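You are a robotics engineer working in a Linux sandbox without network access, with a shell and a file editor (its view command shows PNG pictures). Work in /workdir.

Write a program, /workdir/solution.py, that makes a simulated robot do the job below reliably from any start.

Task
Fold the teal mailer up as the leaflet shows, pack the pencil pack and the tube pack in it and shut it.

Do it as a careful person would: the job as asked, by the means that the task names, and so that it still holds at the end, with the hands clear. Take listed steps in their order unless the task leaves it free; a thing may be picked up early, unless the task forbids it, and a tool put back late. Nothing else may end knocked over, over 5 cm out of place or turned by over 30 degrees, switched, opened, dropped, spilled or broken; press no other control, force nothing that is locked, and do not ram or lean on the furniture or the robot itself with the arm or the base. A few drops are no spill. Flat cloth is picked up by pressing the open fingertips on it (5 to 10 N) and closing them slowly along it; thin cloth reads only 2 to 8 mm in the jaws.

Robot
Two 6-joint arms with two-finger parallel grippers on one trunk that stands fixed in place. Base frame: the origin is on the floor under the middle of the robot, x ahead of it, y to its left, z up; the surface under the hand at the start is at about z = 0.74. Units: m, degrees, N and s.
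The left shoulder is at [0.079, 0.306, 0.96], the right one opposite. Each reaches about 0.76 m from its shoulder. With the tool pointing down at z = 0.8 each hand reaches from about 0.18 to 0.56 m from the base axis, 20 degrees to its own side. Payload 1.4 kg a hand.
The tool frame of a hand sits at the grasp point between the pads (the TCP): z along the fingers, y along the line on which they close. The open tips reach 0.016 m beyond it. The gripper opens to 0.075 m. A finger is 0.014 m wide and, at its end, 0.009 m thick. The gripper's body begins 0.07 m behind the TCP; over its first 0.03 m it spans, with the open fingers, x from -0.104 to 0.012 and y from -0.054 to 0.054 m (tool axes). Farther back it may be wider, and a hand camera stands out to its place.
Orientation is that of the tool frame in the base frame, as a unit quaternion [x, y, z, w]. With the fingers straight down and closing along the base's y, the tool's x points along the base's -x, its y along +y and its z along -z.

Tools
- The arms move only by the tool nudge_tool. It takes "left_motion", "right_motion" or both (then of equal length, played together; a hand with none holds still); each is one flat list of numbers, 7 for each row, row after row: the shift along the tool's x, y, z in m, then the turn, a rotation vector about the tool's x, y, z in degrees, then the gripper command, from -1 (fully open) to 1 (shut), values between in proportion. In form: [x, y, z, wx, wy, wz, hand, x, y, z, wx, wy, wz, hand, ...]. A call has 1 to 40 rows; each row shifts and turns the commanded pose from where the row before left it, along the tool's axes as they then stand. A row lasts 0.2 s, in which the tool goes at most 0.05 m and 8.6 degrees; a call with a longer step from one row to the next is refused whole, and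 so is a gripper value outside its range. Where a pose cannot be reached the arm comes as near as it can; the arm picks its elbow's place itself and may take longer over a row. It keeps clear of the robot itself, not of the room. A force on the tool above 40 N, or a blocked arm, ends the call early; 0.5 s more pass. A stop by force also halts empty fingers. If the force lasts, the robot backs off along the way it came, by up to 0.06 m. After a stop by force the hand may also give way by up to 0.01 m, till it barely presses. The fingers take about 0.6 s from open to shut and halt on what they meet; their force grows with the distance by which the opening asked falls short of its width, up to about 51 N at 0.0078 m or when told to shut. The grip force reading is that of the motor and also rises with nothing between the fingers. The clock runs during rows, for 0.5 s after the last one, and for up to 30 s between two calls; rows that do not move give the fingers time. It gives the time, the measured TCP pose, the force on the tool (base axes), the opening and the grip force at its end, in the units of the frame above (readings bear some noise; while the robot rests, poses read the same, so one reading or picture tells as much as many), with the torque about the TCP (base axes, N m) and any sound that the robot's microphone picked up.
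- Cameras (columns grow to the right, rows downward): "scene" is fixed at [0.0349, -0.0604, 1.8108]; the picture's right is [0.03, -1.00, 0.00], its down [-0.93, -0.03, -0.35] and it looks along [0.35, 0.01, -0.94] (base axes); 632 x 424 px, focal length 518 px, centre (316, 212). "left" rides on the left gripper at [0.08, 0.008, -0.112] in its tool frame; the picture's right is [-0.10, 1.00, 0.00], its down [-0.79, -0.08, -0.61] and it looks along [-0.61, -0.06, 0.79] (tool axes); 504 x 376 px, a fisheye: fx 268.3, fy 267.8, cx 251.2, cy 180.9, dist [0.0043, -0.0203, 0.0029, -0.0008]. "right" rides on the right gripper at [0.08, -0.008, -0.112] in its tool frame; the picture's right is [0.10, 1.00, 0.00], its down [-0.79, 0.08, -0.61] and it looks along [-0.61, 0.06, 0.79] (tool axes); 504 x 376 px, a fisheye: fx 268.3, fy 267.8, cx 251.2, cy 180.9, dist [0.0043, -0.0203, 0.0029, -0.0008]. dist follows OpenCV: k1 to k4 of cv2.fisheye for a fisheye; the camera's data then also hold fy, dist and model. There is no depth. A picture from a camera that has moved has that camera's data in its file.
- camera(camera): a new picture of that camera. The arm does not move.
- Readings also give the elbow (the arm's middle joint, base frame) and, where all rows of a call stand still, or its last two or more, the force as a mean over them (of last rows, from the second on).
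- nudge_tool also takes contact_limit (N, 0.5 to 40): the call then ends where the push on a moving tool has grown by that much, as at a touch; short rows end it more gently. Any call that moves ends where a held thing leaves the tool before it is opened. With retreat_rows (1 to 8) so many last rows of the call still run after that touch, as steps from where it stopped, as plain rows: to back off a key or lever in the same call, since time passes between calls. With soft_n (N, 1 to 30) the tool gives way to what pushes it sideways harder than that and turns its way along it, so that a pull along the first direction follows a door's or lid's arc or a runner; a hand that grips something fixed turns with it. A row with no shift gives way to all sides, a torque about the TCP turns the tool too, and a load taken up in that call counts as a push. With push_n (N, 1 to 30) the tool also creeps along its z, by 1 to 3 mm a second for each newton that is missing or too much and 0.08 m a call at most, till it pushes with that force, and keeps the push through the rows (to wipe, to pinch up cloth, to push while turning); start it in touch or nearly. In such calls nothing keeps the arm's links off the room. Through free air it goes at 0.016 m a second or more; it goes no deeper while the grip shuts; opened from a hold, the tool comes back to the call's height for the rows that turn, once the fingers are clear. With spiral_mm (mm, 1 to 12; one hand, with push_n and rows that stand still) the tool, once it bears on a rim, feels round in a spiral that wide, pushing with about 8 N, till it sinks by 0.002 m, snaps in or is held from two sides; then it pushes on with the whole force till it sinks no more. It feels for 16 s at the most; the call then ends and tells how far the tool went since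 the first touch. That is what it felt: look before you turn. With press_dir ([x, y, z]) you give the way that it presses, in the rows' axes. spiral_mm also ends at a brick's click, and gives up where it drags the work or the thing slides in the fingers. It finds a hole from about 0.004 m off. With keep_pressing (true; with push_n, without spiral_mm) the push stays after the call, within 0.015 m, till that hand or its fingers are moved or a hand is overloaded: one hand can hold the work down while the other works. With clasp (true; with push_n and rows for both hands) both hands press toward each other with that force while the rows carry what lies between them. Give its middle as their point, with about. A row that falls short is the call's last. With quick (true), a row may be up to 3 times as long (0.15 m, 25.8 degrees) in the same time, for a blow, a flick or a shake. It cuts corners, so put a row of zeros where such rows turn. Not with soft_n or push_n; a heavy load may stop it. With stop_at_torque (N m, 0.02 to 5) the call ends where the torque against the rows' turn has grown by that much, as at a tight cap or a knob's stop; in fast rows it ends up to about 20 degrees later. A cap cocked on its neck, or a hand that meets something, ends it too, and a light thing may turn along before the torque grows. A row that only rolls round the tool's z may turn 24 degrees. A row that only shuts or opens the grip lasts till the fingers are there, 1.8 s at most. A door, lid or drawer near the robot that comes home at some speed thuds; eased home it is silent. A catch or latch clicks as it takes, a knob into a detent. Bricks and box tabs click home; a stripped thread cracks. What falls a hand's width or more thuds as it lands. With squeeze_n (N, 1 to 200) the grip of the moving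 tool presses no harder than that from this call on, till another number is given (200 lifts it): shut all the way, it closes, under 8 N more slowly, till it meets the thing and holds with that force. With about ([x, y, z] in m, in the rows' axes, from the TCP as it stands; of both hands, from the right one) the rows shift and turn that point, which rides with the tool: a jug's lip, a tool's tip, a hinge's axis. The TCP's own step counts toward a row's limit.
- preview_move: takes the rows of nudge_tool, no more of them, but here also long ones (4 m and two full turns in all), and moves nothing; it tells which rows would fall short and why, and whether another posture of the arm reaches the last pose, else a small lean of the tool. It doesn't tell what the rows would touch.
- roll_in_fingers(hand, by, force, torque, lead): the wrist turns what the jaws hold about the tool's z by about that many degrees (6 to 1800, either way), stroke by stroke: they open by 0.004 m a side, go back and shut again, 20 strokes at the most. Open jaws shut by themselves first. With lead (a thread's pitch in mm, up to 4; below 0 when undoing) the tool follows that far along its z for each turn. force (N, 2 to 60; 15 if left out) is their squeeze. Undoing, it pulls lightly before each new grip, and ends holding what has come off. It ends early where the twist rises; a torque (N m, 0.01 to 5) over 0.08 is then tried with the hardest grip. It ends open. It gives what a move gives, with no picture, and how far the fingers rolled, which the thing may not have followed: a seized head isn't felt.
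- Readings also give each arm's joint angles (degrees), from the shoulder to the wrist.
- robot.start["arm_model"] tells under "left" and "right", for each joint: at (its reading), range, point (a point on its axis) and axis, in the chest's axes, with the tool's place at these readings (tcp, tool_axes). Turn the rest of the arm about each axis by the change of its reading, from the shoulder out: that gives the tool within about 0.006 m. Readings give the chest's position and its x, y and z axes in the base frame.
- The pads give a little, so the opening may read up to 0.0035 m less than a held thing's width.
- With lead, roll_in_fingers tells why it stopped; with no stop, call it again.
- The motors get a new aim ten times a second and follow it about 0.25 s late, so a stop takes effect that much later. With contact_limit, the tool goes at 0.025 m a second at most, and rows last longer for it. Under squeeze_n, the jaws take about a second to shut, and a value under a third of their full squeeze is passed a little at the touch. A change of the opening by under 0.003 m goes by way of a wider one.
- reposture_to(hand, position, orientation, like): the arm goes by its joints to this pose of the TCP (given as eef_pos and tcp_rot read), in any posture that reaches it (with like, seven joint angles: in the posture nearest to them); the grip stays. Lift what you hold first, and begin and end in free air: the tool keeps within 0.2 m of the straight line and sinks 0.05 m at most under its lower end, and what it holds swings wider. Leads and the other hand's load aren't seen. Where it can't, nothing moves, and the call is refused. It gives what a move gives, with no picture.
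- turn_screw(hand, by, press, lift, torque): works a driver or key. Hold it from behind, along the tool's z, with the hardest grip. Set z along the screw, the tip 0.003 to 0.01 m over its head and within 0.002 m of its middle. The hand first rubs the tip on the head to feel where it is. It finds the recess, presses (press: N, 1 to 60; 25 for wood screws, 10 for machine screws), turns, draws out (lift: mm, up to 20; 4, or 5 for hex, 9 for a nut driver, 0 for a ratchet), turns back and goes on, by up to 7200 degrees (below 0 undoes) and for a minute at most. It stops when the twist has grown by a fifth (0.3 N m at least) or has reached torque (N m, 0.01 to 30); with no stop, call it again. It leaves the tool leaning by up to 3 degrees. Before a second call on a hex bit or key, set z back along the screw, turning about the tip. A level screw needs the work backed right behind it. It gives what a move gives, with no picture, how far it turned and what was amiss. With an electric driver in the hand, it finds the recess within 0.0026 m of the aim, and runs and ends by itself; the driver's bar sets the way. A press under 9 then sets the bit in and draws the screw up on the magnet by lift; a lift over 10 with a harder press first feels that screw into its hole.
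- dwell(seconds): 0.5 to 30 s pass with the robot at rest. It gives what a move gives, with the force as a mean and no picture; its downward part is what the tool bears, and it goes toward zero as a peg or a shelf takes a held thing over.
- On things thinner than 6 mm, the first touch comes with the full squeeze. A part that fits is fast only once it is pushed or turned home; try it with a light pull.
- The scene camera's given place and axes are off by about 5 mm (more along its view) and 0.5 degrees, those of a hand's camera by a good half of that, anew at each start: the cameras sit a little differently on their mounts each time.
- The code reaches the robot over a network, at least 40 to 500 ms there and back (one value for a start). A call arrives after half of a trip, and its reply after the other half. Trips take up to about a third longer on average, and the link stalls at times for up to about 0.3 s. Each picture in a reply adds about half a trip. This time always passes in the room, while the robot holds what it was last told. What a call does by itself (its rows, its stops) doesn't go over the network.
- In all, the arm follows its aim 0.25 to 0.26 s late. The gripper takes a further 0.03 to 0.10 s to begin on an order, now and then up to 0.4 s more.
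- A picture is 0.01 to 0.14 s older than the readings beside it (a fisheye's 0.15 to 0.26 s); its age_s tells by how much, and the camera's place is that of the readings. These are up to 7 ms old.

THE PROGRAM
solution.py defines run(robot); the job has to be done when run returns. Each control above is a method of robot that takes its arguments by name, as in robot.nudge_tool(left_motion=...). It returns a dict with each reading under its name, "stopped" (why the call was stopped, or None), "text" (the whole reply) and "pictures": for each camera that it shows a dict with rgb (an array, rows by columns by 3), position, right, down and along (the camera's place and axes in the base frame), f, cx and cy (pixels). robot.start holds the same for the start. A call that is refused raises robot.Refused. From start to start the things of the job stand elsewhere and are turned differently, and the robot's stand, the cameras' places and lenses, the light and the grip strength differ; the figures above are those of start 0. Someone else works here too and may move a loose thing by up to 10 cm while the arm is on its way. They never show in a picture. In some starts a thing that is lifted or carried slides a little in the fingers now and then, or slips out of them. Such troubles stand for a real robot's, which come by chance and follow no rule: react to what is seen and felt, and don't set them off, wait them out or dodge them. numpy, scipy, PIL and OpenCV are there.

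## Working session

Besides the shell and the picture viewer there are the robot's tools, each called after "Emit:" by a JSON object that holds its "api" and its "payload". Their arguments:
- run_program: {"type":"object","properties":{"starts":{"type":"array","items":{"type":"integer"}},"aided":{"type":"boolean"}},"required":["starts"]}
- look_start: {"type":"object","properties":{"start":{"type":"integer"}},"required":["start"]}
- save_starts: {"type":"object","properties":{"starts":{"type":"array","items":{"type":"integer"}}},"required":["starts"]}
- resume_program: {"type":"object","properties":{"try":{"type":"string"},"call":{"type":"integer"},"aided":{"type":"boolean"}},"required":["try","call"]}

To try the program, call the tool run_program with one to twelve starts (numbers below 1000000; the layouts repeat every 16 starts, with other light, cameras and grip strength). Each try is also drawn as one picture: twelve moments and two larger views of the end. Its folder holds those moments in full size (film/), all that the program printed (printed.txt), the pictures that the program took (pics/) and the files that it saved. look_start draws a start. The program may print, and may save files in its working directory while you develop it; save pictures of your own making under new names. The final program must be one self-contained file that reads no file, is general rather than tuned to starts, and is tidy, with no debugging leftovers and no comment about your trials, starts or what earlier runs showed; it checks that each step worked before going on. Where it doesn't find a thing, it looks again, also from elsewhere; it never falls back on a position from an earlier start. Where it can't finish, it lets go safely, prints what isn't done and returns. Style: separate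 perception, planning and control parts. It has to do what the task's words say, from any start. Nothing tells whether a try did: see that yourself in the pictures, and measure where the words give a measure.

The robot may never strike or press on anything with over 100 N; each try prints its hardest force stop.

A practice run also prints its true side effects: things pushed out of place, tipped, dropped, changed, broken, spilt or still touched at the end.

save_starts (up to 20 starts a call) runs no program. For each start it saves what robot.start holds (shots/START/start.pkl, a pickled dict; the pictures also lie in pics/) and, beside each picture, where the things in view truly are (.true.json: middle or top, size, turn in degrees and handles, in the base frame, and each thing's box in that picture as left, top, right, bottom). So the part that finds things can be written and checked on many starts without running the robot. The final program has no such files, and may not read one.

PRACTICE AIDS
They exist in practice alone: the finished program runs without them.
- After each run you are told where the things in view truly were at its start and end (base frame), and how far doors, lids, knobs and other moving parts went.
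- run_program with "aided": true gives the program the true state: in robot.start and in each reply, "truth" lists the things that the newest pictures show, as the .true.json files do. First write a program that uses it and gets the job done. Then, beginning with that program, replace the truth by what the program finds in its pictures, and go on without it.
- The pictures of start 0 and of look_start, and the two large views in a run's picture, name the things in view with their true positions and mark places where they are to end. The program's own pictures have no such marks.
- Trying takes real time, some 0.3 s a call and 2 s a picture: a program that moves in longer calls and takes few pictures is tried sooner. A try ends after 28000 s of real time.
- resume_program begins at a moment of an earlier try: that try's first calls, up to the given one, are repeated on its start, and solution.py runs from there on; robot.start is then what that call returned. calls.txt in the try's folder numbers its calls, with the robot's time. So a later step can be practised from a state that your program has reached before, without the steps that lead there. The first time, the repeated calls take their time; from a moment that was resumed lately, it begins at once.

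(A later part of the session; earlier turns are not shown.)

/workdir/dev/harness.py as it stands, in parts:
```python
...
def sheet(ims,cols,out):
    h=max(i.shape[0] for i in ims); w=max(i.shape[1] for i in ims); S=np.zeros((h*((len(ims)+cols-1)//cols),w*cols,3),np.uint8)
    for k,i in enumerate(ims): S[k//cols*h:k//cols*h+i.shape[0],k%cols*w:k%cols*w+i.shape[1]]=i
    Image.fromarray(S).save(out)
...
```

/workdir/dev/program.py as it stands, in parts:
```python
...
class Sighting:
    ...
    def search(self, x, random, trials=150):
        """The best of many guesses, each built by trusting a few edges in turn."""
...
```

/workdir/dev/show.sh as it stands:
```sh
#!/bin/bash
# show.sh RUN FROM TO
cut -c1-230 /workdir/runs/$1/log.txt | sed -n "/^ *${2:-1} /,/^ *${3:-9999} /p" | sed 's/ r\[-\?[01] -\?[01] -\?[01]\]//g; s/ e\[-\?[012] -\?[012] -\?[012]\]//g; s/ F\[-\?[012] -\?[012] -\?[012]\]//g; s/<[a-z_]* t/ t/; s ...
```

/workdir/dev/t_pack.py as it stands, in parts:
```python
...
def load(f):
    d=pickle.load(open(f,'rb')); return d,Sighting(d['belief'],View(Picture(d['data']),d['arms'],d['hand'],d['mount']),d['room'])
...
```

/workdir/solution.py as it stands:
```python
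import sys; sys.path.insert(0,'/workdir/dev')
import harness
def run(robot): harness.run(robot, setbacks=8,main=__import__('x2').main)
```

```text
truly, parts that move: teal mailer front wall turns from 90 (shut) to 0 (open) degrees: 0 at the start, -0.4 to 140.2 on the way, 89.2 at the end; teal mailer right front ear turns from 90 (shut) to 0 (open) degrees: -0 at the start, -3.7 to 169.4 on the way, 89.4 at the end; teal mailer left front ear turns from 90 (shut) to 0 (open) degrees: -0 at the start, -5.5 to 171.9 on the way, 89.4 at the end; teal mailer right inner wall turns from 90 (shut) to 0 (open) degrees: -0 at the start, -0.1 to 103.3 on the way, 88.2 at the end; teal mailer right outer wall turns from 90 (shut) to 0 (open) degrees: -0 at the start, -0.7 to 90.6 on the way, 89.5 at the end; teal mailer right wall top turns from 90 (shut) to 0 (open) degrees: -0 at the start, -0.1 to 94.9 on the way, 91.1 at the end; teal mailer left outer wall turns from 90 (shut) to 0 (open) degrees: -0 at the start, -0 to 90.5 on the way, 89.5 at the end; teal mailer left wall top turns from 90 (shut) to 0 (open) degrees: -0 at the start, -0 to 96.1 on the way, 92.6 at the end
call 177 side_wall:6 [380 4 -91] back=87 be+=-41 be-=87 front=89 fe-=88 in-=53 lid=-42* out-=50 top-=53 tuck=11* pen[546 373 748 124 0] tub[418 -456 748 1 0]
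Setback while trying to fold the first side wall: the side wall has sprung open
call 237 side_wall:6 [377 16 -88] back=85 be+=87 be-=89* front=85 fe+=87 fe-=89* in+=52 in-=92 lid=-43 out+=52 out-=90* top+=56 top-=87 tuck=11 pen[546 373 748 124 0] tub[418 -456 748 1 0]
Setback while trying to fold the second side wall: the side wall has sprung open
call 339 shut:7 [383 100 -89] back=91 be+=89 be-=90* front=90 fe+=89 fe-=89* in+=88 in-=86* lid=34 out+=90 out-=90* top+=91 top-=93 tuck=50 wing+=96 wing-=103 pen[-2 0 11 -1 0]in tub[6 3 28 -0 0]in
Setback while trying to shut the lid: the lid has sprung open
END 0@0 1@4 2@82 3@130 4@202 5@267 6@281 7@295 n 379 t1027 wall1604 [407 26 -93] back=91* be+=90 be-=90 front=89* fe+=89 fe-=89 in+=88 in-=87 lid=91* out+=90 out-=90 top+=91 top-=93 tuck=88* wing+=96 wing-=103 pen[-3 -0 11 -1 0]in tub[6 4 28 -0 0]in

start 66: the program ran to its end; ended at 373 s after 111 calls; force stops 0; side effects: none; picture: runs/085_start66/film.png
truly, at the start (base frame, m): teal mailer middle [0.414, -0.002, 0.741], turned 67.0 degrees; pencil pack middle [0.414, 0.299, 0.748], turned 69.0 degrees; teal mailer inside top [0.411, -0.001, 0.743], turned 67.0 degrees; tube pack middle [0.459, -0.219, 0.748], turned 69.0 degrees; teal mailer left inner wall middle [0.345, -0.17, 0.741], turned to -0.0 degrees (shut 90.0, open 0.0); teal mailer left wall top middle [0.357, -0.141, 0.741], turned to -0.0 degrees (shut 90.0, open 0.0); teal mailer right lid wing middle [0.304, 0.149, 0.741], turned to 0.0 degrees (shut 90.0, open 0.0); teal mailer left outer wall middle [0.369, -0.111, 0.741], turned to -0.0 degrees (shut 90.0, open 0.0); teal mailer right back ear middle [0.383, 0.127, 0.741], turned to 0.0 degrees (shut 90.0, open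 0.0); teal mailer left front ear middle [0.446, -0.132, 0.741], turned to -0.0 degrees (shut 90.0, open 0.0); teal mailer left back ear middle [0.3, -0.071, 0.741], turned to 0.0 degrees (shut 90.0, open 0.0); teal mailer right wall top middle [0.472, 0.136, 0.741], turned to -0.0 degrees (shut 90.0, open 0.0); teal mailer right inner wall middle [0.484, 0.165, 0.741], turned to -0.0 degrees (shut 90.0, open 0.0); teal mailer right outer wall middle [0.459, 0.106, 0.741], turned to -0.0 degrees (shut 90.0, open 0.0); teal mailer lid middle [0.267, 0.059, 0.741], turned to -0.0 degrees (shut 90.0, open 0.0); teal mailer back wall middle [0.34, 0.028, 0.741], turned to -0.0 degrees (shut 90.0, open 0.0)
truly, at the end (base frame, m): teal mailer middle [0.414, -0.002, 0.741], turned 67.0 degrees; pencil pack middle [0.493, 0.414, 0.748], turned -45.0 degrees; teal mailer inside top [0.411, -0.001, 0.743], turned 67.0 degrees; tube pack middle [0.434, -0.265, 0.748], turned 73.0 degrees; teal mailer left inner wall middle [0.345, -0.17, 0.741], turned to -0.0 degrees (shut 90.0, open 0.0); teal mailer right lid wing middle [0.304, 0.149, 0.741], turned to 0.0 degrees (shut 90.0, open 0.0); teal mailer left wall top middle [0.357, -0.141, 0.741], turned to -0.0 degrees (shut 90.0, open 0.0); teal mailer right back ear middle [0.383, 0.127, 0.741], turned to 0.0 degrees (shut 90.0, open 0.0); teal mailer left outer wall middle [0.369, -0.111, 0.741], turned to -0.0 degrees (shut 90.0, open 0.0); teal mailer right inner wall middle [0.484, 0.165, 0.741], turned to -0.0 degrees (shut 90.0, open 0.0); teal mailer left front ear middle [0.446, -0.132, 0.741], turned to -0.0 degrees (shut 90.0, open 0.0); teal mailer right wall top middle [0.472, 0.136, 0.741], turned to -0.0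 degrees (shut 90.0, open 0.0); teal mailer left back ear middle [0.3, -0.071, 0.741], turned to 0.0 degrees (shut 90.0, open 0.0); teal mailer tuck flap middle [0.198, 0.087, 0.741], turned to -0.0 degrees (shut 90.0, open 0.0); teal mailer right outer wall middle [0.459, 0.106, 0.741], turned to -0.0 degrees (shut 90.0, open 0.0); teal mailer lid middle [0.267, 0.059, 0.741], turned to -0.0 degrees (shut 90.0, open 0.0)
truly, parts that move: teal mailer left inner wall turns from 90 (shut) to 0 (open) degrees: -0 at the start, -0 to -0 on the way, -0 at the end; teal mailer left wall top turns from 90 (shut) to 0 (open) degrees: -0 at the start, -0 to -0 on the way, -0 at the end; teal mailer right lid wing turns from 90 (shut) to 0 (open) degrees: 0 at the start, 0 to 0 on the way, 0 at the end; teal mailer left outer wall turns from 90 (shut) to 0 (open) degrees: -0 at the start, -0 to -0 on the way, -0 at the end; teal mailer right back ear turns from 90 (shut) to 0 (open) degrees: 0 at the start, 0 to 0 on the way, 0 at the end; teal mailer left front ear turns from 90 (shut) to 0 (open) degrees: -0 at the start, -0 to -0 on the way, -0 at the end; teal mailer left back ear turns from 90 (shut) to 0 (open) degrees: 0 at the start, 0 to 0 on the way, 0 at the end; teal mailer right wall top turns from 90 (shut) to 0 (open) degrees: -0 at the start, -0 to -0 on the way, -0 at the end
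call 21 take:27<set_aside [414 -2 67]  pen[493 414 748 -45 0] tub[434 -265 748 73 0]
Setback while trying to stand the front wall: the tube pack is not in the jaws
call 37 take:27<set_aside [414 -2 67]  pen[493 414 748 -45 0] tub[434 -265 748 73 0]
Setback while trying to stand the front wall: the tube pack is not in the jaws
call 49 take:27<set_aside [414 -2 67]  pen[493 414 748 -45 0] tub[434 -265 748 73 0]
Setback while trying to stand the front wall: the tube pack is not in the jaws
call 61 take:27<set_aside [414 -2 67]  pen[493 414 748 -45 0] tub[434 -265 748 73 0]
Setback while trying to stand the front wall: the tube pack is not in the jaws
call 73 take:27<set_aside [414 -2 67]  pen[493 414 748 -45 0] tub[434 -265 748 73 0]
Setback while trying to stand the front wall: the tube pack is not in the jaws
call 85 take:27<set_aside [414 -2 67]  pen[493 414 748 -45 0] tub[434 -265 748 73 0]
Setback while trying to stand the front wall: the tube pack is not in the jaws
call 97 take:27<set_aside [414 -2 67]  pen[493 414 748 -45 0] tub[434 -265 748 73 0]
Setback while trying to stand the front wall: the tube pack is not in the jaws
call 109 take:27<set_aside [414 -2 67]  pen[493 414 748 -45 0] tub[434 -265 748 73 0]
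Setback while trying to stand the front wall: the tube pack is not in the jaws
Not done: stand the front wall; stand the back wall; fold the first side wall; fold the second side wall; put the pencil pack in; put the tube pack in; shut the lid
END 0@0 1@4 n 111 t372 wall543 [414 -2 67]  pen[493 414 748 -45 0] tub[434 -265 748 73 0]

start 71: the program ran to its end; ended at 201 s after 69 calls; force stops 0; side effects: mailer is still touched; picture: runs/085_start71/film.png
truly, at the start (base frame, m): teal mailer middle [0.317, 0.065, 0.741], turned -131.0 degrees; pencil pack middle [0.396, 0.304, 0.748], turned 31.0 degrees; teal mailer inside top [0.32, 0.063, 0.743], turned -131.0 degrees; tube pack middle [0.466, -0.244, 0.748], turned 23.0 degrees; teal mailer right back ear middle [0.306, -0.067, 0.741], turned to 0.0 degrees (shut 90.0, open 0.0); teal mailer right lid wing middle [0.373, -0.114, 0.741], turned to 0.0 degrees (shut 90.0, open 0.0); teal mailer right outer wall middle [0.24, -0.023, 0.741], turned to -0.0 degrees (shut 90.0, open 0.0); teal mailer right wall top middle [0.219, -0.047, 0.741], turned to -0.0 degrees (shut 90.0, open 0.0); teal mailer left front ear middle [0.329, 0.198, 0.741], turned to -0.0 degrees (shut 90.0, open 0.0); teal mailer back wall middle [0.378, 0.012, 0.741], turned to -0.0 degrees (shut 90.0, open 0.0); teal mailer right inner wall middle [0.198, -0.071, 0.741], turned to -0.0 degrees (shut 90.0, open 0.0); teal mailer lid middle [0.437, -0.04, 0.741], turned to -0.0 degrees (shut 90.0, open 0.0); teal mailer left outer wall middle [0.395, 0.154, 0.741], turned to -0.0 degrees (shut 90.0, open 0.0); teal mailer left wall top middle [0.416, 0.178, 0.741], turned to -0.0 degrees (shut 90.0, open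 0.0); teal mailer left inner wall middle [0.437, 0.202, 0.741], turned to -0.0 degrees (shut 90.0, open 0.0); teal mailer front wall middle [0.257, 0.118, 0.741], turned to 0.0 degrees (shut 90.0, open 0.0)
truly, at the end (base frame, m): teal mailer middle [0.313, 0.068, 0.741], turned -131.0 degrees; pencil pack middle [0.407, 0.366, 0.748], turned 0.0 degrees; teal mailer inside top [0.316, 0.065, 0.743], turned -131.0 degrees; tube pack middle [0.494, -0.406, 0.748], turned 46.0 degrees; teal mailer left front ear middle [0.33, 0.196, 0.761], turned to 0.1 degrees (shut 90.0, open 0.0); teal mailer front wall middle [0.259, 0.115, 0.761], turned to 43.7 degrees (shut 90.0, open 0.0); teal mailer left outer wall middle [0.391, 0.156, 0.742], turned to 0.9 degrees (shut 90.0, open 0.0); teal mailer left wall top middle [0.412, 0.181, 0.742], turned to -0.1 degrees (shut 90.0, open 0.0); teal mailer left inner wall middle [0.433, 0.204, 0.743], turned to -0.0 degrees (shut 90.0, open 0.0); teal mailer left back ear middle [0.444, 0.097, 0.742], turned to 0.0 degrees (shut 90.0, open 0.0); teal mailer back wall middle [0.374, 0.015, 0.742], turned to -0.0 degrees (shut 90.0, open 0.0); teal mailer right front ear middle [0.189, 0.034, 0.761], turned to 0.0 degrees (shut 90.0, open 0.0); teal mailer right outer wall middle [0.236, -0.021, 0.742], turned to 0.2 degrees (shut 90.0, open 0.0); teal mailer right back ear middle [0.302, -0.065, 0.742], turned to 0.0 degrees (shut 90.0, open 0.0); teal mailer right wall top middle [0.215, -0.045, 0.742], turned to -0.1 degrees (shut 90.0, open 0.0); teal mailer left lid wing middle [0.498, 0.037, 0.742], turned to 0.1 degrees (shut 90.0, open 0.0)
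truly, parts that move: teal mailer right back ear turns from 90 (shut) to 0 (open) degrees: 0 at the start, 0 to 0 on the way, 0 at the end; teal mailer right lid wing turns from 90 (shut) to 0 (open) degrees: 0 at the start, 0 to 0 on the way, 0 at the end; teal mailer right outer wall turns from 90 (shut) to 0 (open) degrees: -0 at the start, -0 to 0.2 on the way, 0.2 at the end; teal mailer right wall top turns from 90 (shut) to 0 (open) degrees: -0 at the start, -0.1 to -0 on the way, -0.1 at the end; teal mailer left front ear turns from 90 (shut) to 0 (open) degrees: -0 at the start, -0 to 0.1 on the way, 0.1 at the end; teal mailer back wall turns from 90 (shut) to 0 (open) degrees: -0 at the start, -0 to -0 on the way, -0 at the end; teal mailer right inner wall turns from 90 (shut) to 0 (open) degrees: -0 at the start, -0 to -0 on the way, -0 at the end; teal mailer lid turns from 90 (shut) to 0 (open) degrees: -0 at the start, -0 to -0 on the way, -0 at the end
call 21 take:27<set_aside [317 65 -131]  pen[407 366 748 0 0] tub[462 -300 748 26 0]
Setback while trying to stand the front wall: the tube pack is not in the jaws
call 69 joints_for:2<rows [313 68 -131] front=44 pen[407 366 748 0 0] tub[494 -406 748 46 0]
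Setback while trying to stand the front wall: the left hand cannot reach [0.33  0.132 0.775]
Setback while trying to stand the front wall: the left hand cannot reach [0.318 0.141 0.789]
Setback while trying to stand the front wall: the left hand cannot reach [0.318 0.141 0.789]
Setback while trying to stand the front wall: the left hand cannot reach [0.318 0.141 0.789]
Setback while trying to stand the front wall: the left hand cannot reach [0.318 0.141 0.789]
Setback while trying to stand the front wall: the left hand cannot reach [0.318 0.141 0.789]
Setback while trying to stand the front wall: the left hand cannot reach [0.318 0.141 0.789]
Not done: stand the front wall; stand the back wall; fold the first side wall; fold the second side wall; put the pencil pack in; put the tube pack in; shut the lid
END 0@0 1@4 n 69 t201 wall454 [313 68 -131] front=44 pen[407 366 748 0 0] tub[494 -406 748 46 0]

start 76: the program ran to its end; ended at 889 s after 367 calls; force stops 4, the hardest at 40 N; side effects: none; picture: runs/085_start76/film.png
truly, at the start (base frame, m): teal mailer middle [0.364, -0.069, 0.741], turned -70.0 degrees; pencil pack middle [0.457, 0.299, 0.748], turned 68.0 degrees; teal mailer inside top [0.367, -0.068, 0.743], turned -70.0 degrees; tube pack middle [0.619, -0.341, 0.748], turned -15.0 degrees; teal mailer left wall top middle [0.313, 0.072, 0.741], turned to -0.0 degrees (shut 90.0, open 0.0); teal mailer left inner wall middle [0.302, 0.101, 0.741], turned to -0.0 degrees (shut 90.0, open 0.0); teal mailer left outer wall middle [0.324, 0.041, 0.741], turned to -0.0 degrees (shut 90.0, open 0.0); teal mailer left back ear middle [0.401, 0.059, 0.741], turned to 0.0 degrees (shut 90.0, open 0.0); teal mailer left front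 ear middle [0.253, 0.005, 0.741], turned to -0.0 degrees (shut 90.0, open 0.0); teal mailer left lid wing middle [0.48, 0.078, 0.741], turned to 0.0 degrees (shut 90.0, open 0.0); teal mailer back wall middle [0.44, -0.042, 0.741], turned to -0.0 degrees (shut 90.0, open 0.0); teal mailer front wall middle [0.288, -0.097, 0.741], turned to 0.0 degrees (shut 90.0, open 0.0); teal mailer lid middle [0.514, -0.015, 0.741], turned to -0.0 degrees (shut 90.0, open 0.0); teal mailer right back ear middle [0.475, -0.143, 0.741], turned to 0.0 degrees (shut 90.0, open 0.0); teal mailer right outer wall middle [0.404, -0.18, 0.741], turned to -0.0 degrees (shut 90.0, open 0.0); teal mailer tuck flap middle [0.584, 0.011, 0.741], turned to -0.0 degrees (shut 90.0, open 0.0)
truly, at the end (base frame, m): teal mailer middle [0.399, 0.043, 0.741], turned -77.0 degrees; pencil pack middle [0.401, 0.042, 0.751], turned -77.0 degrees; teal mailer inside top [0.403, 0.044, 0.743], turned -77.0 degrees; tube pack middle [0.4, 0.033, 0.768], turned 103.0 degrees; teal mailer left wall top middle [0.379, 0.126, 0.8], turned to 84.4 degrees (shut 90.0, open 0.0); teal mailer left outer wall middle [0.378, 0.129, 0.771], turned to 89.5 degrees (shut 90.0, open 0.0); teal mailer left inner wall middle [0.38, 0.122, 0.772], turned to 94.8 degrees (shut 90.0, open 0.0); teal mailer left lid wing middle [0.383, 0.113, 0.777], turned to 103.3 degrees (shut 90.0, open 0.0); teal mailer right wall top middle [0.418, -0.04, 0.8], turned to 81.0 degrees (shut 90.0, open 0.0); teal mailer lid middle [0.399, 0.043, 0.798], turned to 90.9 degrees (shut 90.0, open 0.0); teal mailer right outer wall middle [0.419, -0.043, 0.771], turned to 89.6 degrees (shut 90.0, open 0.0); teal mailer right inner wall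 middle [0.417, -0.036, 0.772], turned to 98.2 degrees (shut 90.0, open 0.0); teal mailer right lid wing middle [0.417, -0.03, 0.777], turned to 96.2 degrees (shut 90.0, open 0.0); teal mailer tuck flap middle [0.351, 0.032, 0.77], turned to 88.7 degrees (shut 90.0, open 0.0); teal mailer front wall middle [0.348, 0.031, 0.77], turned to 89.1 degrees (shut 90.0, open 0.0); teal mailer back wall middle [0.448, 0.055, 0.771], turned to 91.3 degrees (shut 90.0, open 0.0)
truly, parts that move: teal mailer left wall top turns from 90 (shut) to 0 (open) degrees: -0 at the start, -0.1 to 98.7 on the way, 84.4 at the end; teal mailer left inner wall turns from 90 (shut) to 0 (open) degrees: -0 at the start, -0.1 to 109.7 on the way, 94.8 at the end; teal mailer left outer wall turns from 90 (shut) to 0 (open) degrees: -0 at the start, -0 to 90.5 on the way, 89.5 at the end; teal mailer left back ear turns from 90 (shut) to 0 (open) degrees: 0 at the start, -78.4 to 171.1 on the way, 89.5 at the end; teal mailer left front ear turns from 90 (shut) to 0 (open) degrees: -0 at the start, -10.6 to 171.4 on the way, 89.4 at the end; teal mailer left lid wing turns from 90 (shut) to 0 (open) degrees: 0 at the start, 0 to 172 on the way, 103.3 at the end; teal mailer back wall turns from 90 (shut) to 0 (open) degrees: -0 at the start, -0 to 163.1 on the way, 91.3 at the end; teal mailer front wall turns from 90 (shut) to 0 (open) degrees: 0 at the start, 0 to 142.8 on the way, 89.1 at the end
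call 277 joints_for:2<rows [373 11 -87] back=86 be+=89* be-=89 front=88 fe+=89* fe-=89 in+=98* in-=95 lid=-41 out+=90* out-=90 top+=81 top-=84 tuck=12 pen[408 369 748 -1 0] tub[619 -341 748 -15 0]
Setback while trying to put the pencil pack in: the left hand cannot reach [ 0.444 -0.063  0.839]
END 0@0 1@7 2@80 3@158 4@220 5@267 6@298 7@312 n 367 t889 wall1350 [399 43 -77] back=91* be+=90* be-=90 front=89* fe+=89 fe-=89 in+=98 in-=95 lid=91 out+=90 out-=90 top+=81 top-=84 tuck=89* wing+=96 wing-=103 pen[1 2 11 -0 0]in tub[10 -1 28 -0 0]in

start 77: the program ran to its end; ended at 769 s after 296 calls; force stops 0; side effects: none; picture: runs/085_start77/film.png
truly, at the start (base frame, m): teal mailer middle [0.47, -0.169, 0.741], turned 135.0 degrees; pencil pack middle [0.485, 0.175, 0.748], turned -83.0 degrees; teal mailer inside top [0.467, -0.172, 0.743], turned 135.0 degrees; tube pack middle [0.61, -0.422, 0.748], turned -37.0 degrees; teal mailer right inner wall middle [0.341, -0.041, 0.741], turned to -0.0 degrees (shut 90.0, open 0.0); teal mailer right wall top middle [0.364, -0.063, 0.741], turned to -0.0 degrees (shut 90.0, open 0.0); teal mailer right outer wall middle [0.386, -0.086, 0.741], turned to -0.0 degrees (shut 90.0, open 0.0); teal mailer right back ear middle [0.338, -0.149, 0.741], turned to 0.0 degrees (shut 90.0, open 0.0); teal mailer right front ear middle [0.449, -0.037, 0.741], turned to -0.0 degrees (shut 90.0, open 0.0); teal mailer tuck flap middle [0.304, -0.335, 0.741], turned to -0.0 degrees (shut 90.0, open 0.0); teal mailer right lid wing middle [0.287, -0.213, 0.741], turned to 0.0 degrees (shut 90.0, open 0.0); teal mailer left lid wing middle [0.426, -0.351, 0.741], turned to 0.0 degrees (shut 90.0, open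 0.0); teal mailer back wall middle [0.413, -0.226, 0.741], turned to -0.0 degrees (shut 90.0, open 0.0); teal mailer front wall middle [0.526, -0.112, 0.741], turned to 0.0 degrees (shut 90.0, open 0.0); teal mailer lid middle [0.357, -0.282, 0.741], turned to -0.0 degrees (shut 90.0, open 0.0); teal mailer left back ear middle [0.49, -0.301, 0.741], turned to 0.0 degrees (shut 90.0, open 0.0)
truly, at the end (base frame, m): teal mailer middle [0.395, 0.029, 0.741], turned -85.0 degrees; pencil pack middle [0.395, 0.026, 0.751], turned -85.0 degrees; teal mailer inside top [0.399, 0.029, 0.743], turned -85.0 degrees; tube pack middle [0.399, 0.018, 0.768], turned 95.0 degrees; teal mailer left wall top middle [0.388, 0.114, 0.799], turned to 93.1 degrees (shut 90.0, open 0.0); teal mailer left outer wall middle [0.387, 0.117, 0.771], turned to 89.5 degrees (shut 90.0, open 0.0); teal mailer left inner wall middle [0.388, 0.11, 0.771], turned to 86.2 degrees (shut 90.0, open 0.0); teal mailer left lid wing middle [0.39, 0.101, 0.777], turned to 103.3 degrees (shut 90.0, open 0.0); teal mailer right wall top middle [0.402, -0.056, 0.799], turned to 92.7 degrees (shut 90.0, open 0.0); teal mailer right outer wall middle [0.402, -0.059, 0.771], turned to 89.5 degrees (shut 90.0, open 0.0); teal mailer right inner wall middle [0.402, -0.052, 0.771], turned to 86.6 degrees (shut 90.0, open 0.0); teal mailer lid middle [0.395, 0.029, 0.797], turned to 91.2 degrees (shut 90.0, open 0.0); teal mailer front wall middle [0.343, 0.024, 0.77], turned to 89.1 degrees (shut 90.0, open 0.0); teal mailer tuck flap middle [0.346, 0.025, 0.77], turned to 88.4 degrees (shut 90.0, open 0.0); teal mailer back wall middle [0.445, 0.033, 0.771], turned to 91.3 degrees (shut 90.0, open 0.0)
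truly, parts that move: teal mailer right inner wall turns from 90 (shut) to 0 (open) degrees: -0 at the start, -0.1 to 110.5 on the way, 86.6 at the end; teal mailer right wall top turns from 90 (shut) to 0 (open) degrees: -0 at the start, -0.1 to 99.3 on the way, 92.7 at the end; teal mailer right outer wall turns from 90 (shut) to 0 (open) degrees: -0 at the start, -0.6 to 90.5 on the way, 89.5 at the end; teal mailer right back ear turns from 90 (shut) to 0 (open) degrees: 0 at the start, -78.8 to 170.3 on the way, 89.5 at the end; teal mailer right front ear turns from 90 (shut) to 0 (open) degrees: -0 at the start, -11.6 to 170.6 on the way, 89.4 at the end; teal mailer tuck flap turns from 90 (shut) to 0 (open) degrees: -0 at the start, -0.2 to 127.4 on the way, 88.4 at the end; teal mailer right lid wing turns from 90 (shut) to 0 (open) degrees: 0 at the start, 0 to 172 on the way, 96.4 at the end; teal mailer left lid wing turns from 90 (shut) to 0 (open) degrees: 0 at the start, 0 to 172 on the way, 103.3 at the end
END 0@0 1@4 2@84 3@120 4@172 5@211 6@225 7@241 n 296 t769 wall1220 [395 29 -85] back=91* be+=90 be-=90* front=89* fe+=89 fe-=89 in+=87 in-=86 lid=91 out+=90 out-=90 top+=93 top-=93 tuck=88* wing+=96 wing-=103 pen[3 -0 11 -0 0]in tub[11 3 28 -0 0]in

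start 64: the program ran to its end; ended at 991 s after 358 calls; force stops 2, the hardest at 40 N; side effects: none; picture: runs/085_start64/film.png
truly, at the start (base frame, m): teal mailer middle [0.343, -0.154, 0.741], turned -101.0 degrees; pencil pack middle [0.491, 0.234, 0.748], turned 89.0 degrees; teal mailer inside top [0.347, -0.155, 0.743], turned -101.0 degrees; tube pack middle [0.56, -0.453, 0.748], turned -72.0 degrees; teal mailer right inner wall middle [0.307, -0.332, 0.741], turned to -0.0 degrees (shut 90.0, open 0.0); teal mailer right wall top middle [0.313, -0.301, 0.741], turned to -0.0 degrees (shut 90.0, open 0.0); teal mailer right outer wall middle [0.32, -0.269, 0.741], turned to -0.0 degrees (shut 90.0, open 0.0); teal mailer right front ear middle [0.244, -0.244, 0.741], turned to -0.0 degrees (shut 90.0, open 0.0); teal mailer right back ear middle [0.399, -0.275, 0.741], turned to 0.0 degrees (shut 90.0, open 0.0); teal mailer left inner wall middle [0.379, 0.024, 0.741], turned to -0.0 degrees (shut 90.0, open 0.0); teal mailer right lid wing middle [0.48, -0.282, 0.741], turned to 0.0 degrees (shut 90.0, open 0.0)
truly, at the end (base frame, m): teal mailer middle [0.395, 0.04, 0.741], turned -80.0 degrees; pencil pack middle [0.396, 0.034, 0.751], turned 100.0 degrees; teal mailer inside top [0.399, 0.041, 0.743], turned -80.0 degrees; tube pack middle [0.396, 0.033, 0.768], turned 99.0 degrees; teal mailer left wall top middle [0.381, 0.124, 0.8], turned to 85.8 degrees (shut 90.0, open 0.0); teal mailer left outer wall middle [0.381, 0.127, 0.771], turned to 89.5 degrees (shut 90.0, open 0.0); teal mailer left inner wall middle [0.382, 0.12, 0.772], turned to 93.5 degrees (shut 90.0, open 0.0); teal mailer left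 lid wing middle [0.384, 0.111, 0.777], turned to 103.3 degrees (shut 90.0, open 0.0); teal mailer right wall top middle [0.41, -0.044, 0.799], turned to 93.5 degrees (shut 90.0, open 0.0); teal mailer right outer wall middle [0.41, -0.047, 0.771], turned to 89.5 degrees (shut 90.0, open 0.0); teal mailer lid middle [0.396, 0.04, 0.797], turned to 91.3 degrees (shut 90.0, open 0.0); teal mailer right inner wall middle [0.409, -0.04, 0.771], turned to 85.8 degrees (shut 90.0, open 0.0); teal mailer front wall middle [0.344, 0.031, 0.77], turned to 89.2 degrees (shut 90.0, open 0.0); teal mailer tuck flap middle [0.347, 0.032, 0.77], turned to 88.2 degrees (shut 90.0, open 0.0); teal mailer back wall middle [0.446, 0.048, 0.771], turned to 91.2 degrees (shut 90.0, open 0.0)
truly, parts that move: teal mailer right inner wall turns from 90 (shut) to 0 (open) degrees: -0 at the start, -0 to 108.1 on the way, 85.8 at the end; teal mailer right wall top turns from 90 (shut) to 0 (open) degrees: -0 at the start, -0.1 to 98.5 on the way, 93.5 at the end; teal mailer right outer wall turns from 90 (shut) to 0 (open) degrees: -0 at the start, -0 to 90.5 on the way, 89.5 at the end; teal mailer right front ear turns from 90 (shut) to 0 (open) degrees: -0 at the start, -9.7 to 171.1 on the way, 89.4 at the end; teal mailer right back ear turns from 90 (shut) to 0 (open) degrees: 0 at the start, -78.8 to 169.6 on the way, 89.4 at the end; teal mailer left inner wall turns from 90 (shut) to 0 (open) degrees: -0 at the start, -0.1 to 108.5 on the way, 93.5 at the end; teal mailer right lid wing turns from 90 (shut) to 0 (open) degrees: 0 at the start, 0 to 172 on the way, 96.8 at the end; teal mailer front wall turns from 90 (shut) to 0 (open) degrees: 0 at the start, 0 to 142.5 on the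 way, 89.2 at the end
END 0@0 1@7 2@157 3@181 4@235 5@274 6@288 7@303 n 358 t991 wall1484 [395 40 -80] back=91* be+=89* be-=90 front=89* fe+=89 fe-=89 in+=86 in-=94 lid=91 out+=90 out-=90 top+=94 top-=86 tuck=88* wing+=97 wing-=103 pen[6 -0 11 -0 0]in tub[7 -0 28 -1 0]in

start 72: the program ran to its end; ended at 929 s after 343 calls; force stops 1, the hardest at 40 N; side effects: none; picture: runs/085_start72/film.png
truly, at the start (base frame, m): teal mailer middle [0.302, -0.113, 0.741], turned -81.0 degrees; pencil pack middle [0.283, 0.226, 0.748], turned -61.0 degrees; teal mailer inside top [0.306, -0.112, 0.743], turned -81.0 degrees; tube pack middle [0.562, -0.282, 0.748], turned -2.0 degrees; teal mailer left inner wall middle [0.273, 0.066, 0.741], turned to -0.0 degrees (shut 90.0, open 0.0); teal mailer left wall top middle [0.278, 0.035, 0.741], turned to -0.0 degrees (shut 90.0, open 0.0); teal mailer left outer wall middle [0.284, 0.003, 0.741], turned to -0.0 degrees (shut 90.0, open 0.0); teal mailer left front ear middle [0.207, -0.019, 0.741], turned to -0.0 degrees (shut 90.0, open 0.0); teal mailer left back ear middle [0.363, 0.006, 0.741], turned to 0.0 degrees (shut 90.0, open 0.0); teal mailer left lid wing middle [0.444, 0.009, 0.741], turned to 0.0 degrees (shut 90.0, open 0.0); teal mailer front wall middle [0.223, -0.126, 0.741], turned to 0.0 degrees (shut 90.0, open 0.0); teal mailer back wall middle [0.382, -0.1, 0.741], turned to -0.0 degrees (shut 90.0, open 0.0); teal mailer right inner wall middle [0.331, -0.292, 0.741], turned to -0.0 degrees (shut 90.0, open 0.0); teal mailer lid middle [0.46, -0.088, 0.741], turned to -0.0 degrees (shut 90.0, open 0.0); teal mailer right wall top middle [0.326, -0.261, 0.741], turned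 to -0.0 degrees (shut 90.0, open 0.0); teal mailer right front ear middle [0.241, -0.231, 0.741], turned to -0.0 degrees (shut 90.0, open 0.0)
truly, at the end (base frame, m): teal mailer middle [0.396, 0.029, 0.741], turned -81.0 degrees; pencil pack middle [0.399, 0.029, 0.751], turned -81.0 degrees; teal mailer inside top [0.4, 0.03, 0.743], turned -81.0 degrees; tube pack middle [0.401, 0.021, 0.768], turned 99.0 degrees; teal mailer left wall top middle [0.383, 0.113, 0.8], turned to 83.2 degrees (shut 90.0, open 0.0); teal mailer left outer wall middle [0.382, 0.116, 0.771], turned to 89.6 degrees (shut 90.0, open 0.0); teal mailer left inner wall middle [0.383, 0.109, 0.772], turned to 96.0 degrees (shut 90.0, open 0.0); teal mailer left lid wing middle [0.386, 0.1, 0.777], turned to 103.3 degrees (shut 90.0, open 0.0); teal mailer right wall top middle [0.41, -0.055, 0.8], turned to 83.3 degrees (shut 90.0, open 0.0); teal mailer right outer wall middle [0.41, -0.058, 0.771], turned to 89.6 degrees (shut 90.0, open 0.0); teal mailer right inner wall middle [0.409, -0.051, 0.772], turned to 95.9 degrees (shut 90.0, open 0.0); teal mailer lid middle [0.397, 0.029, 0.797], turned to 91.3 degrees (shut 90.0, open 0.0); teal mailer front wall middle [0.345, 0.021, 0.77], turned to 89.1 degrees (shut 90.0, open 0.0); teal mailer tuck flap middle [0.348, 0.021, 0.769], turned to 88.2 degrees (shut 90.0, open 0.0); teal mailer back wall middle [0.447, 0.037, 0.771], turned to 91.3 degrees (shut 90.0, open 0.0)
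truly, parts that move: teal mailer left inner wall turns from 90 (shut) to 0 (open) degrees: -0 at the start, -0.1 to 107.8 on the way, 96 at the end; teal mailer left wall top turns from 90 (shut) to 0 (open) degrees: -0 at the start, -0.1 to 98.6 on the way, 83.2 at the end; teal mailer left outer wall turns from 90 (shut) to 0 (open) degrees: -0 at the start, -0.1 to 90.5 on the way, 89.6 at the end; teal mailer left front ear turns from 90 (shut) to 0 (open) degrees: -0 at the start, -10.6 to 168 on the way, 89.4 at the end; teal mailer left back ear turns from 90 (shut) to 0 (open) degrees: 0 at the start, -78.8 to 172 on the way, 89.5 at the end; teal mailer left lid wing turns from 90 (shut) to 0 (open) degrees: 0 at the start, 0 to 172 on the way, 103.3 at the end; teal mailer front wall turns from 90 (shut) to 0 (open) degrees: 0 at the start, 0 to 143.2 on the way, 89.1 at the end; teal mailer back wall turns from 90 (shut) to 0 (open) degrees: -0 at the start, -0.1 to 163.5 on the way, 91.3 at the end
END 0@0 1@8 2@115 3@151 4@213 5@260 6@274 7@288 n 343 t929 wall1448 [396 29 -81] back=91* be+=90* be-=90 front=89* fe+=89 fe-=89 in+=96 in-=96 lid=91 out+=90 out-=90 top+=83 top-=83 tuck=88* wing+=96 wing-=103 pen[0 3 11 -0 0]in tub[9 4 28 -0 0]in
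```

```bash
cd /workdir; dev/show.sh 085_start52 203 214 | cut -c1-210; echo; dev/show.sh 085_start66 14 37 | cut -c1-200
```

```text
   203 LOOK left approach:8<roll_wall good n140 s0.86 a0.97 dM[1 7 0] in+ 94/89 top+ 86/92 wing+ 29/22  2.3s
204 roll_wall:5 t517/977 [368 -9 -91]  |L[-227 -11 14] w0.0 g38 |R[77 -11 10] e[3 -2 -2] F[0 1 7] w9.0 g33 
205 roll_wall:6 t519/979 [363 -8 -90]tilt9  |R[78 -12 12] w9.0 g33 
206 roll_wall:7 t520/981 [363 -8 -90]tilt9 in-=2 out-=4 |L[-195 -10 26] w0.0 g39 
207 roll_wall:8 t522/983 [366 -2 -90]tilt2 in-=9 out-=14 top-=10 |R[73 -11 10] F[1 -2 10] w9.0 g33 
208 roll_wall:12 t525/987 [366 -4 -90] in-=-24 out-=84 top-=-14 |L[-126 -9 88] e[2 1 6] r[2 -1 -2] F[-4 -1 3] w0.0 g38 |R[73 -11 10] F[-0 0 9] w9.0 g33 
209 roll_wall:12 t526/990 [371 -20 -89] be-=106 fe-=133 in-=-51 out-=92 top-=14 |L[-109 -5 79] e[-15 5 15] F[-20 -5 19] w36.0 |R[88 -6 10] e[14 3 -2] r[-0 -2 0] F[8 1 11] w9.4 g34 
210 roll_wall:15 t531/996 [364 35 -90]tilt9 be-=89 fe-=88 in-=19 out-=8 top-=5 |L[-222 -11 68] e[18 -1 8] r[1 -4 -2] F[7 -1 -1] w0.3 g41 |R[39 -14 11] e[-36 -5 -2] r[-1 7 -0] F[-6 -1 4] w9.1 g33 
SETBACK roll_wall:16 the side flap catches on the finger
211 let_go:6 t533/1000 [364 83 -89]tilt21 in-=4 out-=13 top-=1 |L[-265 -15 126] e[10 10 -5] F[12 5 -9] w23.7 g1 |R[-11 -12 26] e[-85 -3 13] r[-1 18 1] F[-11 -4 7] w9.1 g34 
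212 let_go:6 t536/1004 [351 103 -90]tilt23 in-=-4 out-=23 top-=-1 |R[10 -26 111] w59.3 
213 retire:5 t539/1007 [251 291 -124]tilt50 front=91 in-=7 lid=-46 out-=32 top-=2 |L[-389 -62 235] e[10 20 2] r[5 -3 2] w74.9 
214 retire:5 t543/1011 [251 291 -124]tilt50  |R[380 -72 234] w75.1 

14 put:5 t61/173 [414 -2 67]  pen[493 414 749 -45 2] tub[459 -219 748 69 0] |L[411 87 3] e[-0 4 -3] F[-3 1 5] w38.3 g26 
15 put:8 t65/176 [414 -2 67]  pen[493 414 748 -45 0] tub[459 -219 748 69 0] |L[414 87 87] w74.6 
16 retire:5 t68/178 [414 -2 67]  |L[320 259 236] e[2 -2 3] w74.6 
17 take:8 t71/180 [414 -2 67]  |R[-183 -121 81] w75.1 
   18 PACK tube pack right spot:5<take q1.00 [467 -216 742 67] err[8 3 -2] 0.9s
19 take:18 t75/188 [414 -2 67]  pen[493 414 748 -45 0] tub[434 -265 748 73 0] |R[-180 -122 16] w70.0 
20 take:20 t77/189 [414 -2 67]  |R[-180 -121 2] e[0 3 -1] F[-1 1 5] w69.9 
21 take:22 t83/192 [414 -2 67]  |R[-179 -123 9] w0.1 g32 
SETBACK take:27 the tube pack is not in the jaws
22 let_go:6 t86/193 [414 -2 67]  |R[-179 -123 98] w23.9 
23 retire:5 t90/195 [414 -2 67]  |R[-405 -35 235] w75.0 
24 retire:5 t92/197 [414 -2 67]  |L[206 215 231] e[-1 0 -3] w74.6 |R[-293 12 235] w75.0 
   25 LOOK left survey:4 good n155 s0.96 a1.00 dM[1 -7 0]   4.8s
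   26 LOOK right survey:4 good n128 s0.97 a1.00 dM[2 -7 1]   3.4s
   HOP pinch ('front', 'right', 1, 60, 0) hold ('front', 'right', 1, 30, -20) True 88 to [360 100 -5] goal [360 100 -5] margin 16 0.5s
27 retire:5 t104/254 [414 -2 67]  |L[319 262 234] w74.6 
28 inspect:5 t108/256 [414 -2 67]  |R[-204 -87 118] w75.0 
   29 PACK tube pack right spot:5<inspect q0.50 [439 -260 742 55] err[5 5 -18] 0.8s
   29 PACK tube pack right spot:5<inspect q0.53 [455 -221 760 47] err[21 44 -26] 0.8s
   29 PACK tube pack right spot:5<inspect q0.39 [422 -221 780 91] err[-12 44 18] 0.8s
30 take:8 t115/273 [414 -2 67]  |R[-189 -113 101] w75.0 
   31 PACK tube pack right spot:5<take q0.77 [439 -265 760 89] err[5 0 16] 0.7s
32 take:8 t122/283 [414 -2 67]  |R[-237 -117 101] w75.0 
   33 PACK tube pack right spot:5<take q0.83 [442 -257 760 72] err[8 8 -1] 0.7s
34 take:8 t129/294 [414 -2 67]  |R[-227 -116 101] w75.0 
   35 PACK tube pack right spot:5<take q0.95 [440 -270 760 74] err[6 -5 1] 0.6s
36 take:18 t133/300 [414 -2 67]  |R[-241 -119 34] w70.0 
37 take:22 t138/302 [414 -2 67]  |R[-243 -119 23] e[-3 -0 -3] w0.0 g6 
```

```bash
cd /workdir; dev/show.sh 085_start71 15 22 | cut -c1-200;  grep HOP runs/085_start71/log.txt; dev/show.sh 085_start71 62 70 | cut -c1-200 | head -14
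```

```text
15 put:8 t59/308 [317 65 -131]  |L[-288 -124 98] w74.6 
16 retire:5 t62/309 [317 65 -131]  |L[-229 -232 236] w74.6 
17 take:8 t65/311 [317 65 -131]  |R[133 316 81] w74.9 
   18 PACK tube pack right spot:5<take q0.99 [467 -240 742 23] err[1 4 0] 0.6s
19 take:18 t68/315 [317 65 -131]  pen[407 366 748 0 0] tub[463 -301 748 25 0] |R[131 310 16] w69.8 
20 take:20 t71/317 [317 65 -131]  |R[131 310 12] e[1 -1 10] F[-1 -1 10] w69.5 
21 take:22 t76/319 [317 65 -131]  pen[407 366 748 0 0] tub[462 -300 748 26 0] |R[130 311 15] e[0 -0 3] w0.2 g46 
SETBACK take:27 the tube pack is not in the jaws
22 let_go:6 t79/321 [317 65 -131]  |R[130 310 104] w24.4 
   HOP pinch ('front', 'left', -1, 60, -20) hold ('front', 'left', -1, -30, 0) True 88 to [360 -100 -175] goal [360 -100 -175] margin 6 20.3s
   HOP pinch ('front', 'left', -1, 60, -20) hold ('front', 'left', -1, -30, 0) True 88 to [360 -100 -175] goal [360 -100 -175] margin 6 5.1s
   62 LOOK left approach:8<pinch good n82 s0.91 a0.98 dM[-4 8 -1]   1.9s
63 tip_up:4 t187/440 [317 65 -131]  |L[-59 -32 10] w75.0 
64 tip_up:6 t189/441 [317 65 -131]  |L[-59 -33 6] e[1 -1 3] F[-1 -1 7] w75.0 
65 tip_up:8 t190/442 [317 65 -131]  |L[-61 -39 3] e[-1 -6 2] r[-2 -0 0] F[-1 5 26] w74.4 
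66 tip_up:18 t193/444 [313 68 -131] front=28 |L[-59 -42 1] e[1 -8 -0] r[-2 -0 0] F[-1 -0 28] w57.0 g7 
67 tip_up:19 t195/446 [313 68 -131] front=55 |L[-60 -35 3] e[-0 7 4] F[2 -7 28] w44.1 g2 
68 tip_up:20 t199/451 [313 68 -131] front=90 |L[-57 -36 5] e[3 0 3] F[-1 -6 21] w42.6 
69 tip_up:25 t201/453 [313 68 -131] front=44 |L[-58 -48 18] e[2 -17 14] r[-5 -1 -1] F[0 -6 13] w74.0 
SETBACK joints_for:2 the left hand cannot reach [0.33  0.132 0.775]
END [313 68 -131] front=44 pen[407 366 748 0 0] tub[494 -406 748 46 0]
wall {'nudge_tool': 120, 'camera': 17} cpu 74 rss 143
```

```bash
cd /workdir; cat > dev/ends.py <<'E'
import re,sys,glob,numpy as np
for r in sorted(sum((glob.glob('/workdir/runs/%s*'%n) for n in sys.argv[1:]),[])):
    st={}; M0=None; out=[]; M=None; leans=None
    for l in open(r+'/log.txt'):
        m=re.match(r'\s+\d+ LOOK (\w+) approach:8<roll_wall',l)
        if m:
            hand=m.group(1); M0=M; out=[]; new=r[14:17]>='085'; leans=[46,46,46,46,44] if new else [42,42,42,42]; continue
        m=re.match(r'(\d+) (\w+):(\d+)<\S* t\d+/\d+ \[(-?\d+) (-?\d+) (-?\d+)\](?:tilt(\d+))?',l)
        if not m: continue
        for k,v in re.findall(r' ([a-z]+[+-]?)=(-?\d+)',l): st[k]=int(v)
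        M=np.array([int(x) for x in m.groups()[3:6]]); tilt=int(m.group(7) or 0)
        if leans and m.group(2)=='roll_wall':
            lean=np.radians(leans.pop(0)); s=1 if hand=='right' else -1; t='+' if s>0 else '-'; H=hand[0].upper()
            e=re.search(r'\|'+H+r'\[(-?\d+) (-?\d+) (-?\d+)\]',l)
            if e: tip=np.array([s*int(e.group(1)),int(e.group(3))])
            a=np.radians(np.cumsum([tilt,st.get('out'+t,0),st.get('top'+t,0),st.get('in'+t,0)]))
            p=np.array([-s*(M[1]-M0[1]),1.5+88*np.sin(a[0])])+np.array([88,58.3,6.7,56.5])@np.c_[np.cos(a),np.sin(a)]
            d=p-tip
            if len(leans)<(3 if new else 2): out.append('t%d %d/%d/%d al%.0f pp%.0f'%(tilt,st.get('out'+t,0),st.get('top'+t,0),st.get('in'+t,0),d@[np.sin(lean),np.cos(lean)],d@[-np.cos(lean),np.sin(lean)]))
            if not leans: print(r[-11:],H,' | '.join(out))
E
python dev/ends.py 085; python dev/ends.py 084_start5 | head -12
```

```text
085_start49 L t8 2/0/0 al22 pp6 | t0 14/7/7 al18 pp7 | t0 67/7/7 al22 pp24
085_start49 R t9 3/1/0 al26 pp13 | t1 13/7/6 al19 pp8 | t0 66/7/6 al21 pp21
085_start51 L t8 0/0/0 al20 pp3 | t0 14/7/6 al17 pp6 | t0 64/7/6 al24 pp20
085_start51 R t8 4/1/2 al26 pp14 | t1 13/7/6 al21 pp9 | t0 68/7/6 al24 pp23
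085_start52 R t9 3/0/0 al29 pp11 | t0 15/8/7 al22 pp9 | t0 67/8/7 al23 pp24
085_start52 L t9 4/1/2 al31 pp17 | t2 14/10/9 al29 pp18 | t0 84/-14/-24 al23 pp2
085_start57 L t8 4/2/2 al29 pp11 | t0 15/8/7 al20 pp9 | t0 68/6/5 al24 pp22
085_start57 R t9 1/1/0 al24 pp9 | t1 14/7/6 al20 pp9 | t0 68/7/6 al22 pp23
085_start62 L t8 3/0/0 al24 pp9 | t0 14/8/7 al18 pp10 | t0 67/8/7 al19 pp24
085_start62 R t9 3/1/0 al27 pp15 | t1 13/7/7 al23 pp8 | t0 69/7/7 al21 pp24
085_start63 L t8 3/0/0 al23 pp10 | t0 13/8/7 al16 pp8 | t0 65/8/7 al21 pp22
085_start63 R t9 4/1/2 al32 pp15 | t3 16/8/8 al33 pp22 | t2 69/8/8 al22 pp33
085_start64 L t8 2/0/0 al23 pp8 | t0 13/8/7 al18 pp9 | t0 66/8/7 al21 pp24
085_start64 R t9 4/1/2 al29 pp19 | t2 13/8/7 al25 pp14 | t1 69/8/7 al22 pp29
085_start72 L t9 2/0/0 al25 pp11 | t0 14/8/7 al17 pp9 | t0 64/8/7 al24 pp22
085_start72 R t8 4/1/2 al25 pp14 | t1 13/8/7 al22 pp9 | t1 70/7/6 al24 pp29
085_start76 L t9 2/0/0 al26 pp10 | t0 14/8/7 al18 pp8 | t0 67/8/7 al22 pp25
085_start76 R t9 4/1/2 al30 pp17 | t1 15/9/8 al26 pp14 | t0 69/6/5 al25 pp25
085_start77 L t8 3/0/0 al24 pp9 | t0 14/7/6 al19 pp6 | t0 66/7/6 al22 pp22
085_start77 R t9 5/1/2 al32 pp17 | t2 16/8/7 al29 pp17 | t1 69/7/6 al25 pp28
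084_start51 L t9 3/0/0 al34 pp11 | t0 17/8/7 al28 pp12
084_start51 R t9 5/1/2 al39 pp15 | t2 16/9/8 al36 pp18
084_start52 R t8 4/2/2 al34 pp12 | t0 18/9/8 al30 pp16
084_start53 L t8 4/2/0 al32 pp11 | t0 13/8/7 al23 pp7
084_start53 R t9 5/1/2 al38 pp17 | t2 17/8/8 al37 pp19
084_start54 L t8 4/2/2 al36 pp11 | t0 18/8/7 al31 pp13
084_start54 R t9 6/3/3 al40 pp18 | t2 18/9/8 al38 pp19
084_start56 L t9 3/0/0 al33 pp11 | t1 18/8/7 al33 pp18
084_start56 R t8 3/1/2 al28 pp16 | t1 13/7/6 al23 pp13
084_start57 L t9 3/0/0 al34 pp11 | t0 14/7/7 al23 pp8
084_start57 R t9 5/1/2 al38 pp18 | t1 16/8/7 al32 pp14
084_start58 R t8 2/0/0 al25 pp11 | t0 12/8/7 al18 pp11
```

```bash
cd /workdir; python - <<'E'
import sys,glob,re; sys.path.insert(0,'dev')
from harness import *
ims=[np.array(pickle.load(open('runs/085_start66/views/%03d.pkl'%n,'rb'))['data']['rgb']) for n in (29,31,35)]
sheet(ims,3,'tmp/a.png')
d=pickle.load(open('runs/085_start71/views/062.pkl','rb')); print(np.degrees(d['arms']['left'][0]).round())
E
tail -4 runs/085_start71/calls.txt | cut -c1-200; ls runs/085_start71
```

```text
[ 20.  23. 130.  27.  89.  69.]
66 192.7 s nudge_tool
67 194.6 s nudge_tool
68 199.1 s nudge_tool
69 200.9 s nudge_tool
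calls.txt
film
film.png
log.txt
pics
printed.txt
s004_take.pkl
s015_take.pkl
s029_take.pkl
s040_hop.pkl
s040_pinch.pkl
s042_tip_up.pkl
s052_tip_up.pkl
s062_tip_up.pkl
solution.py
step0.pkl
step1.pkl
views
```

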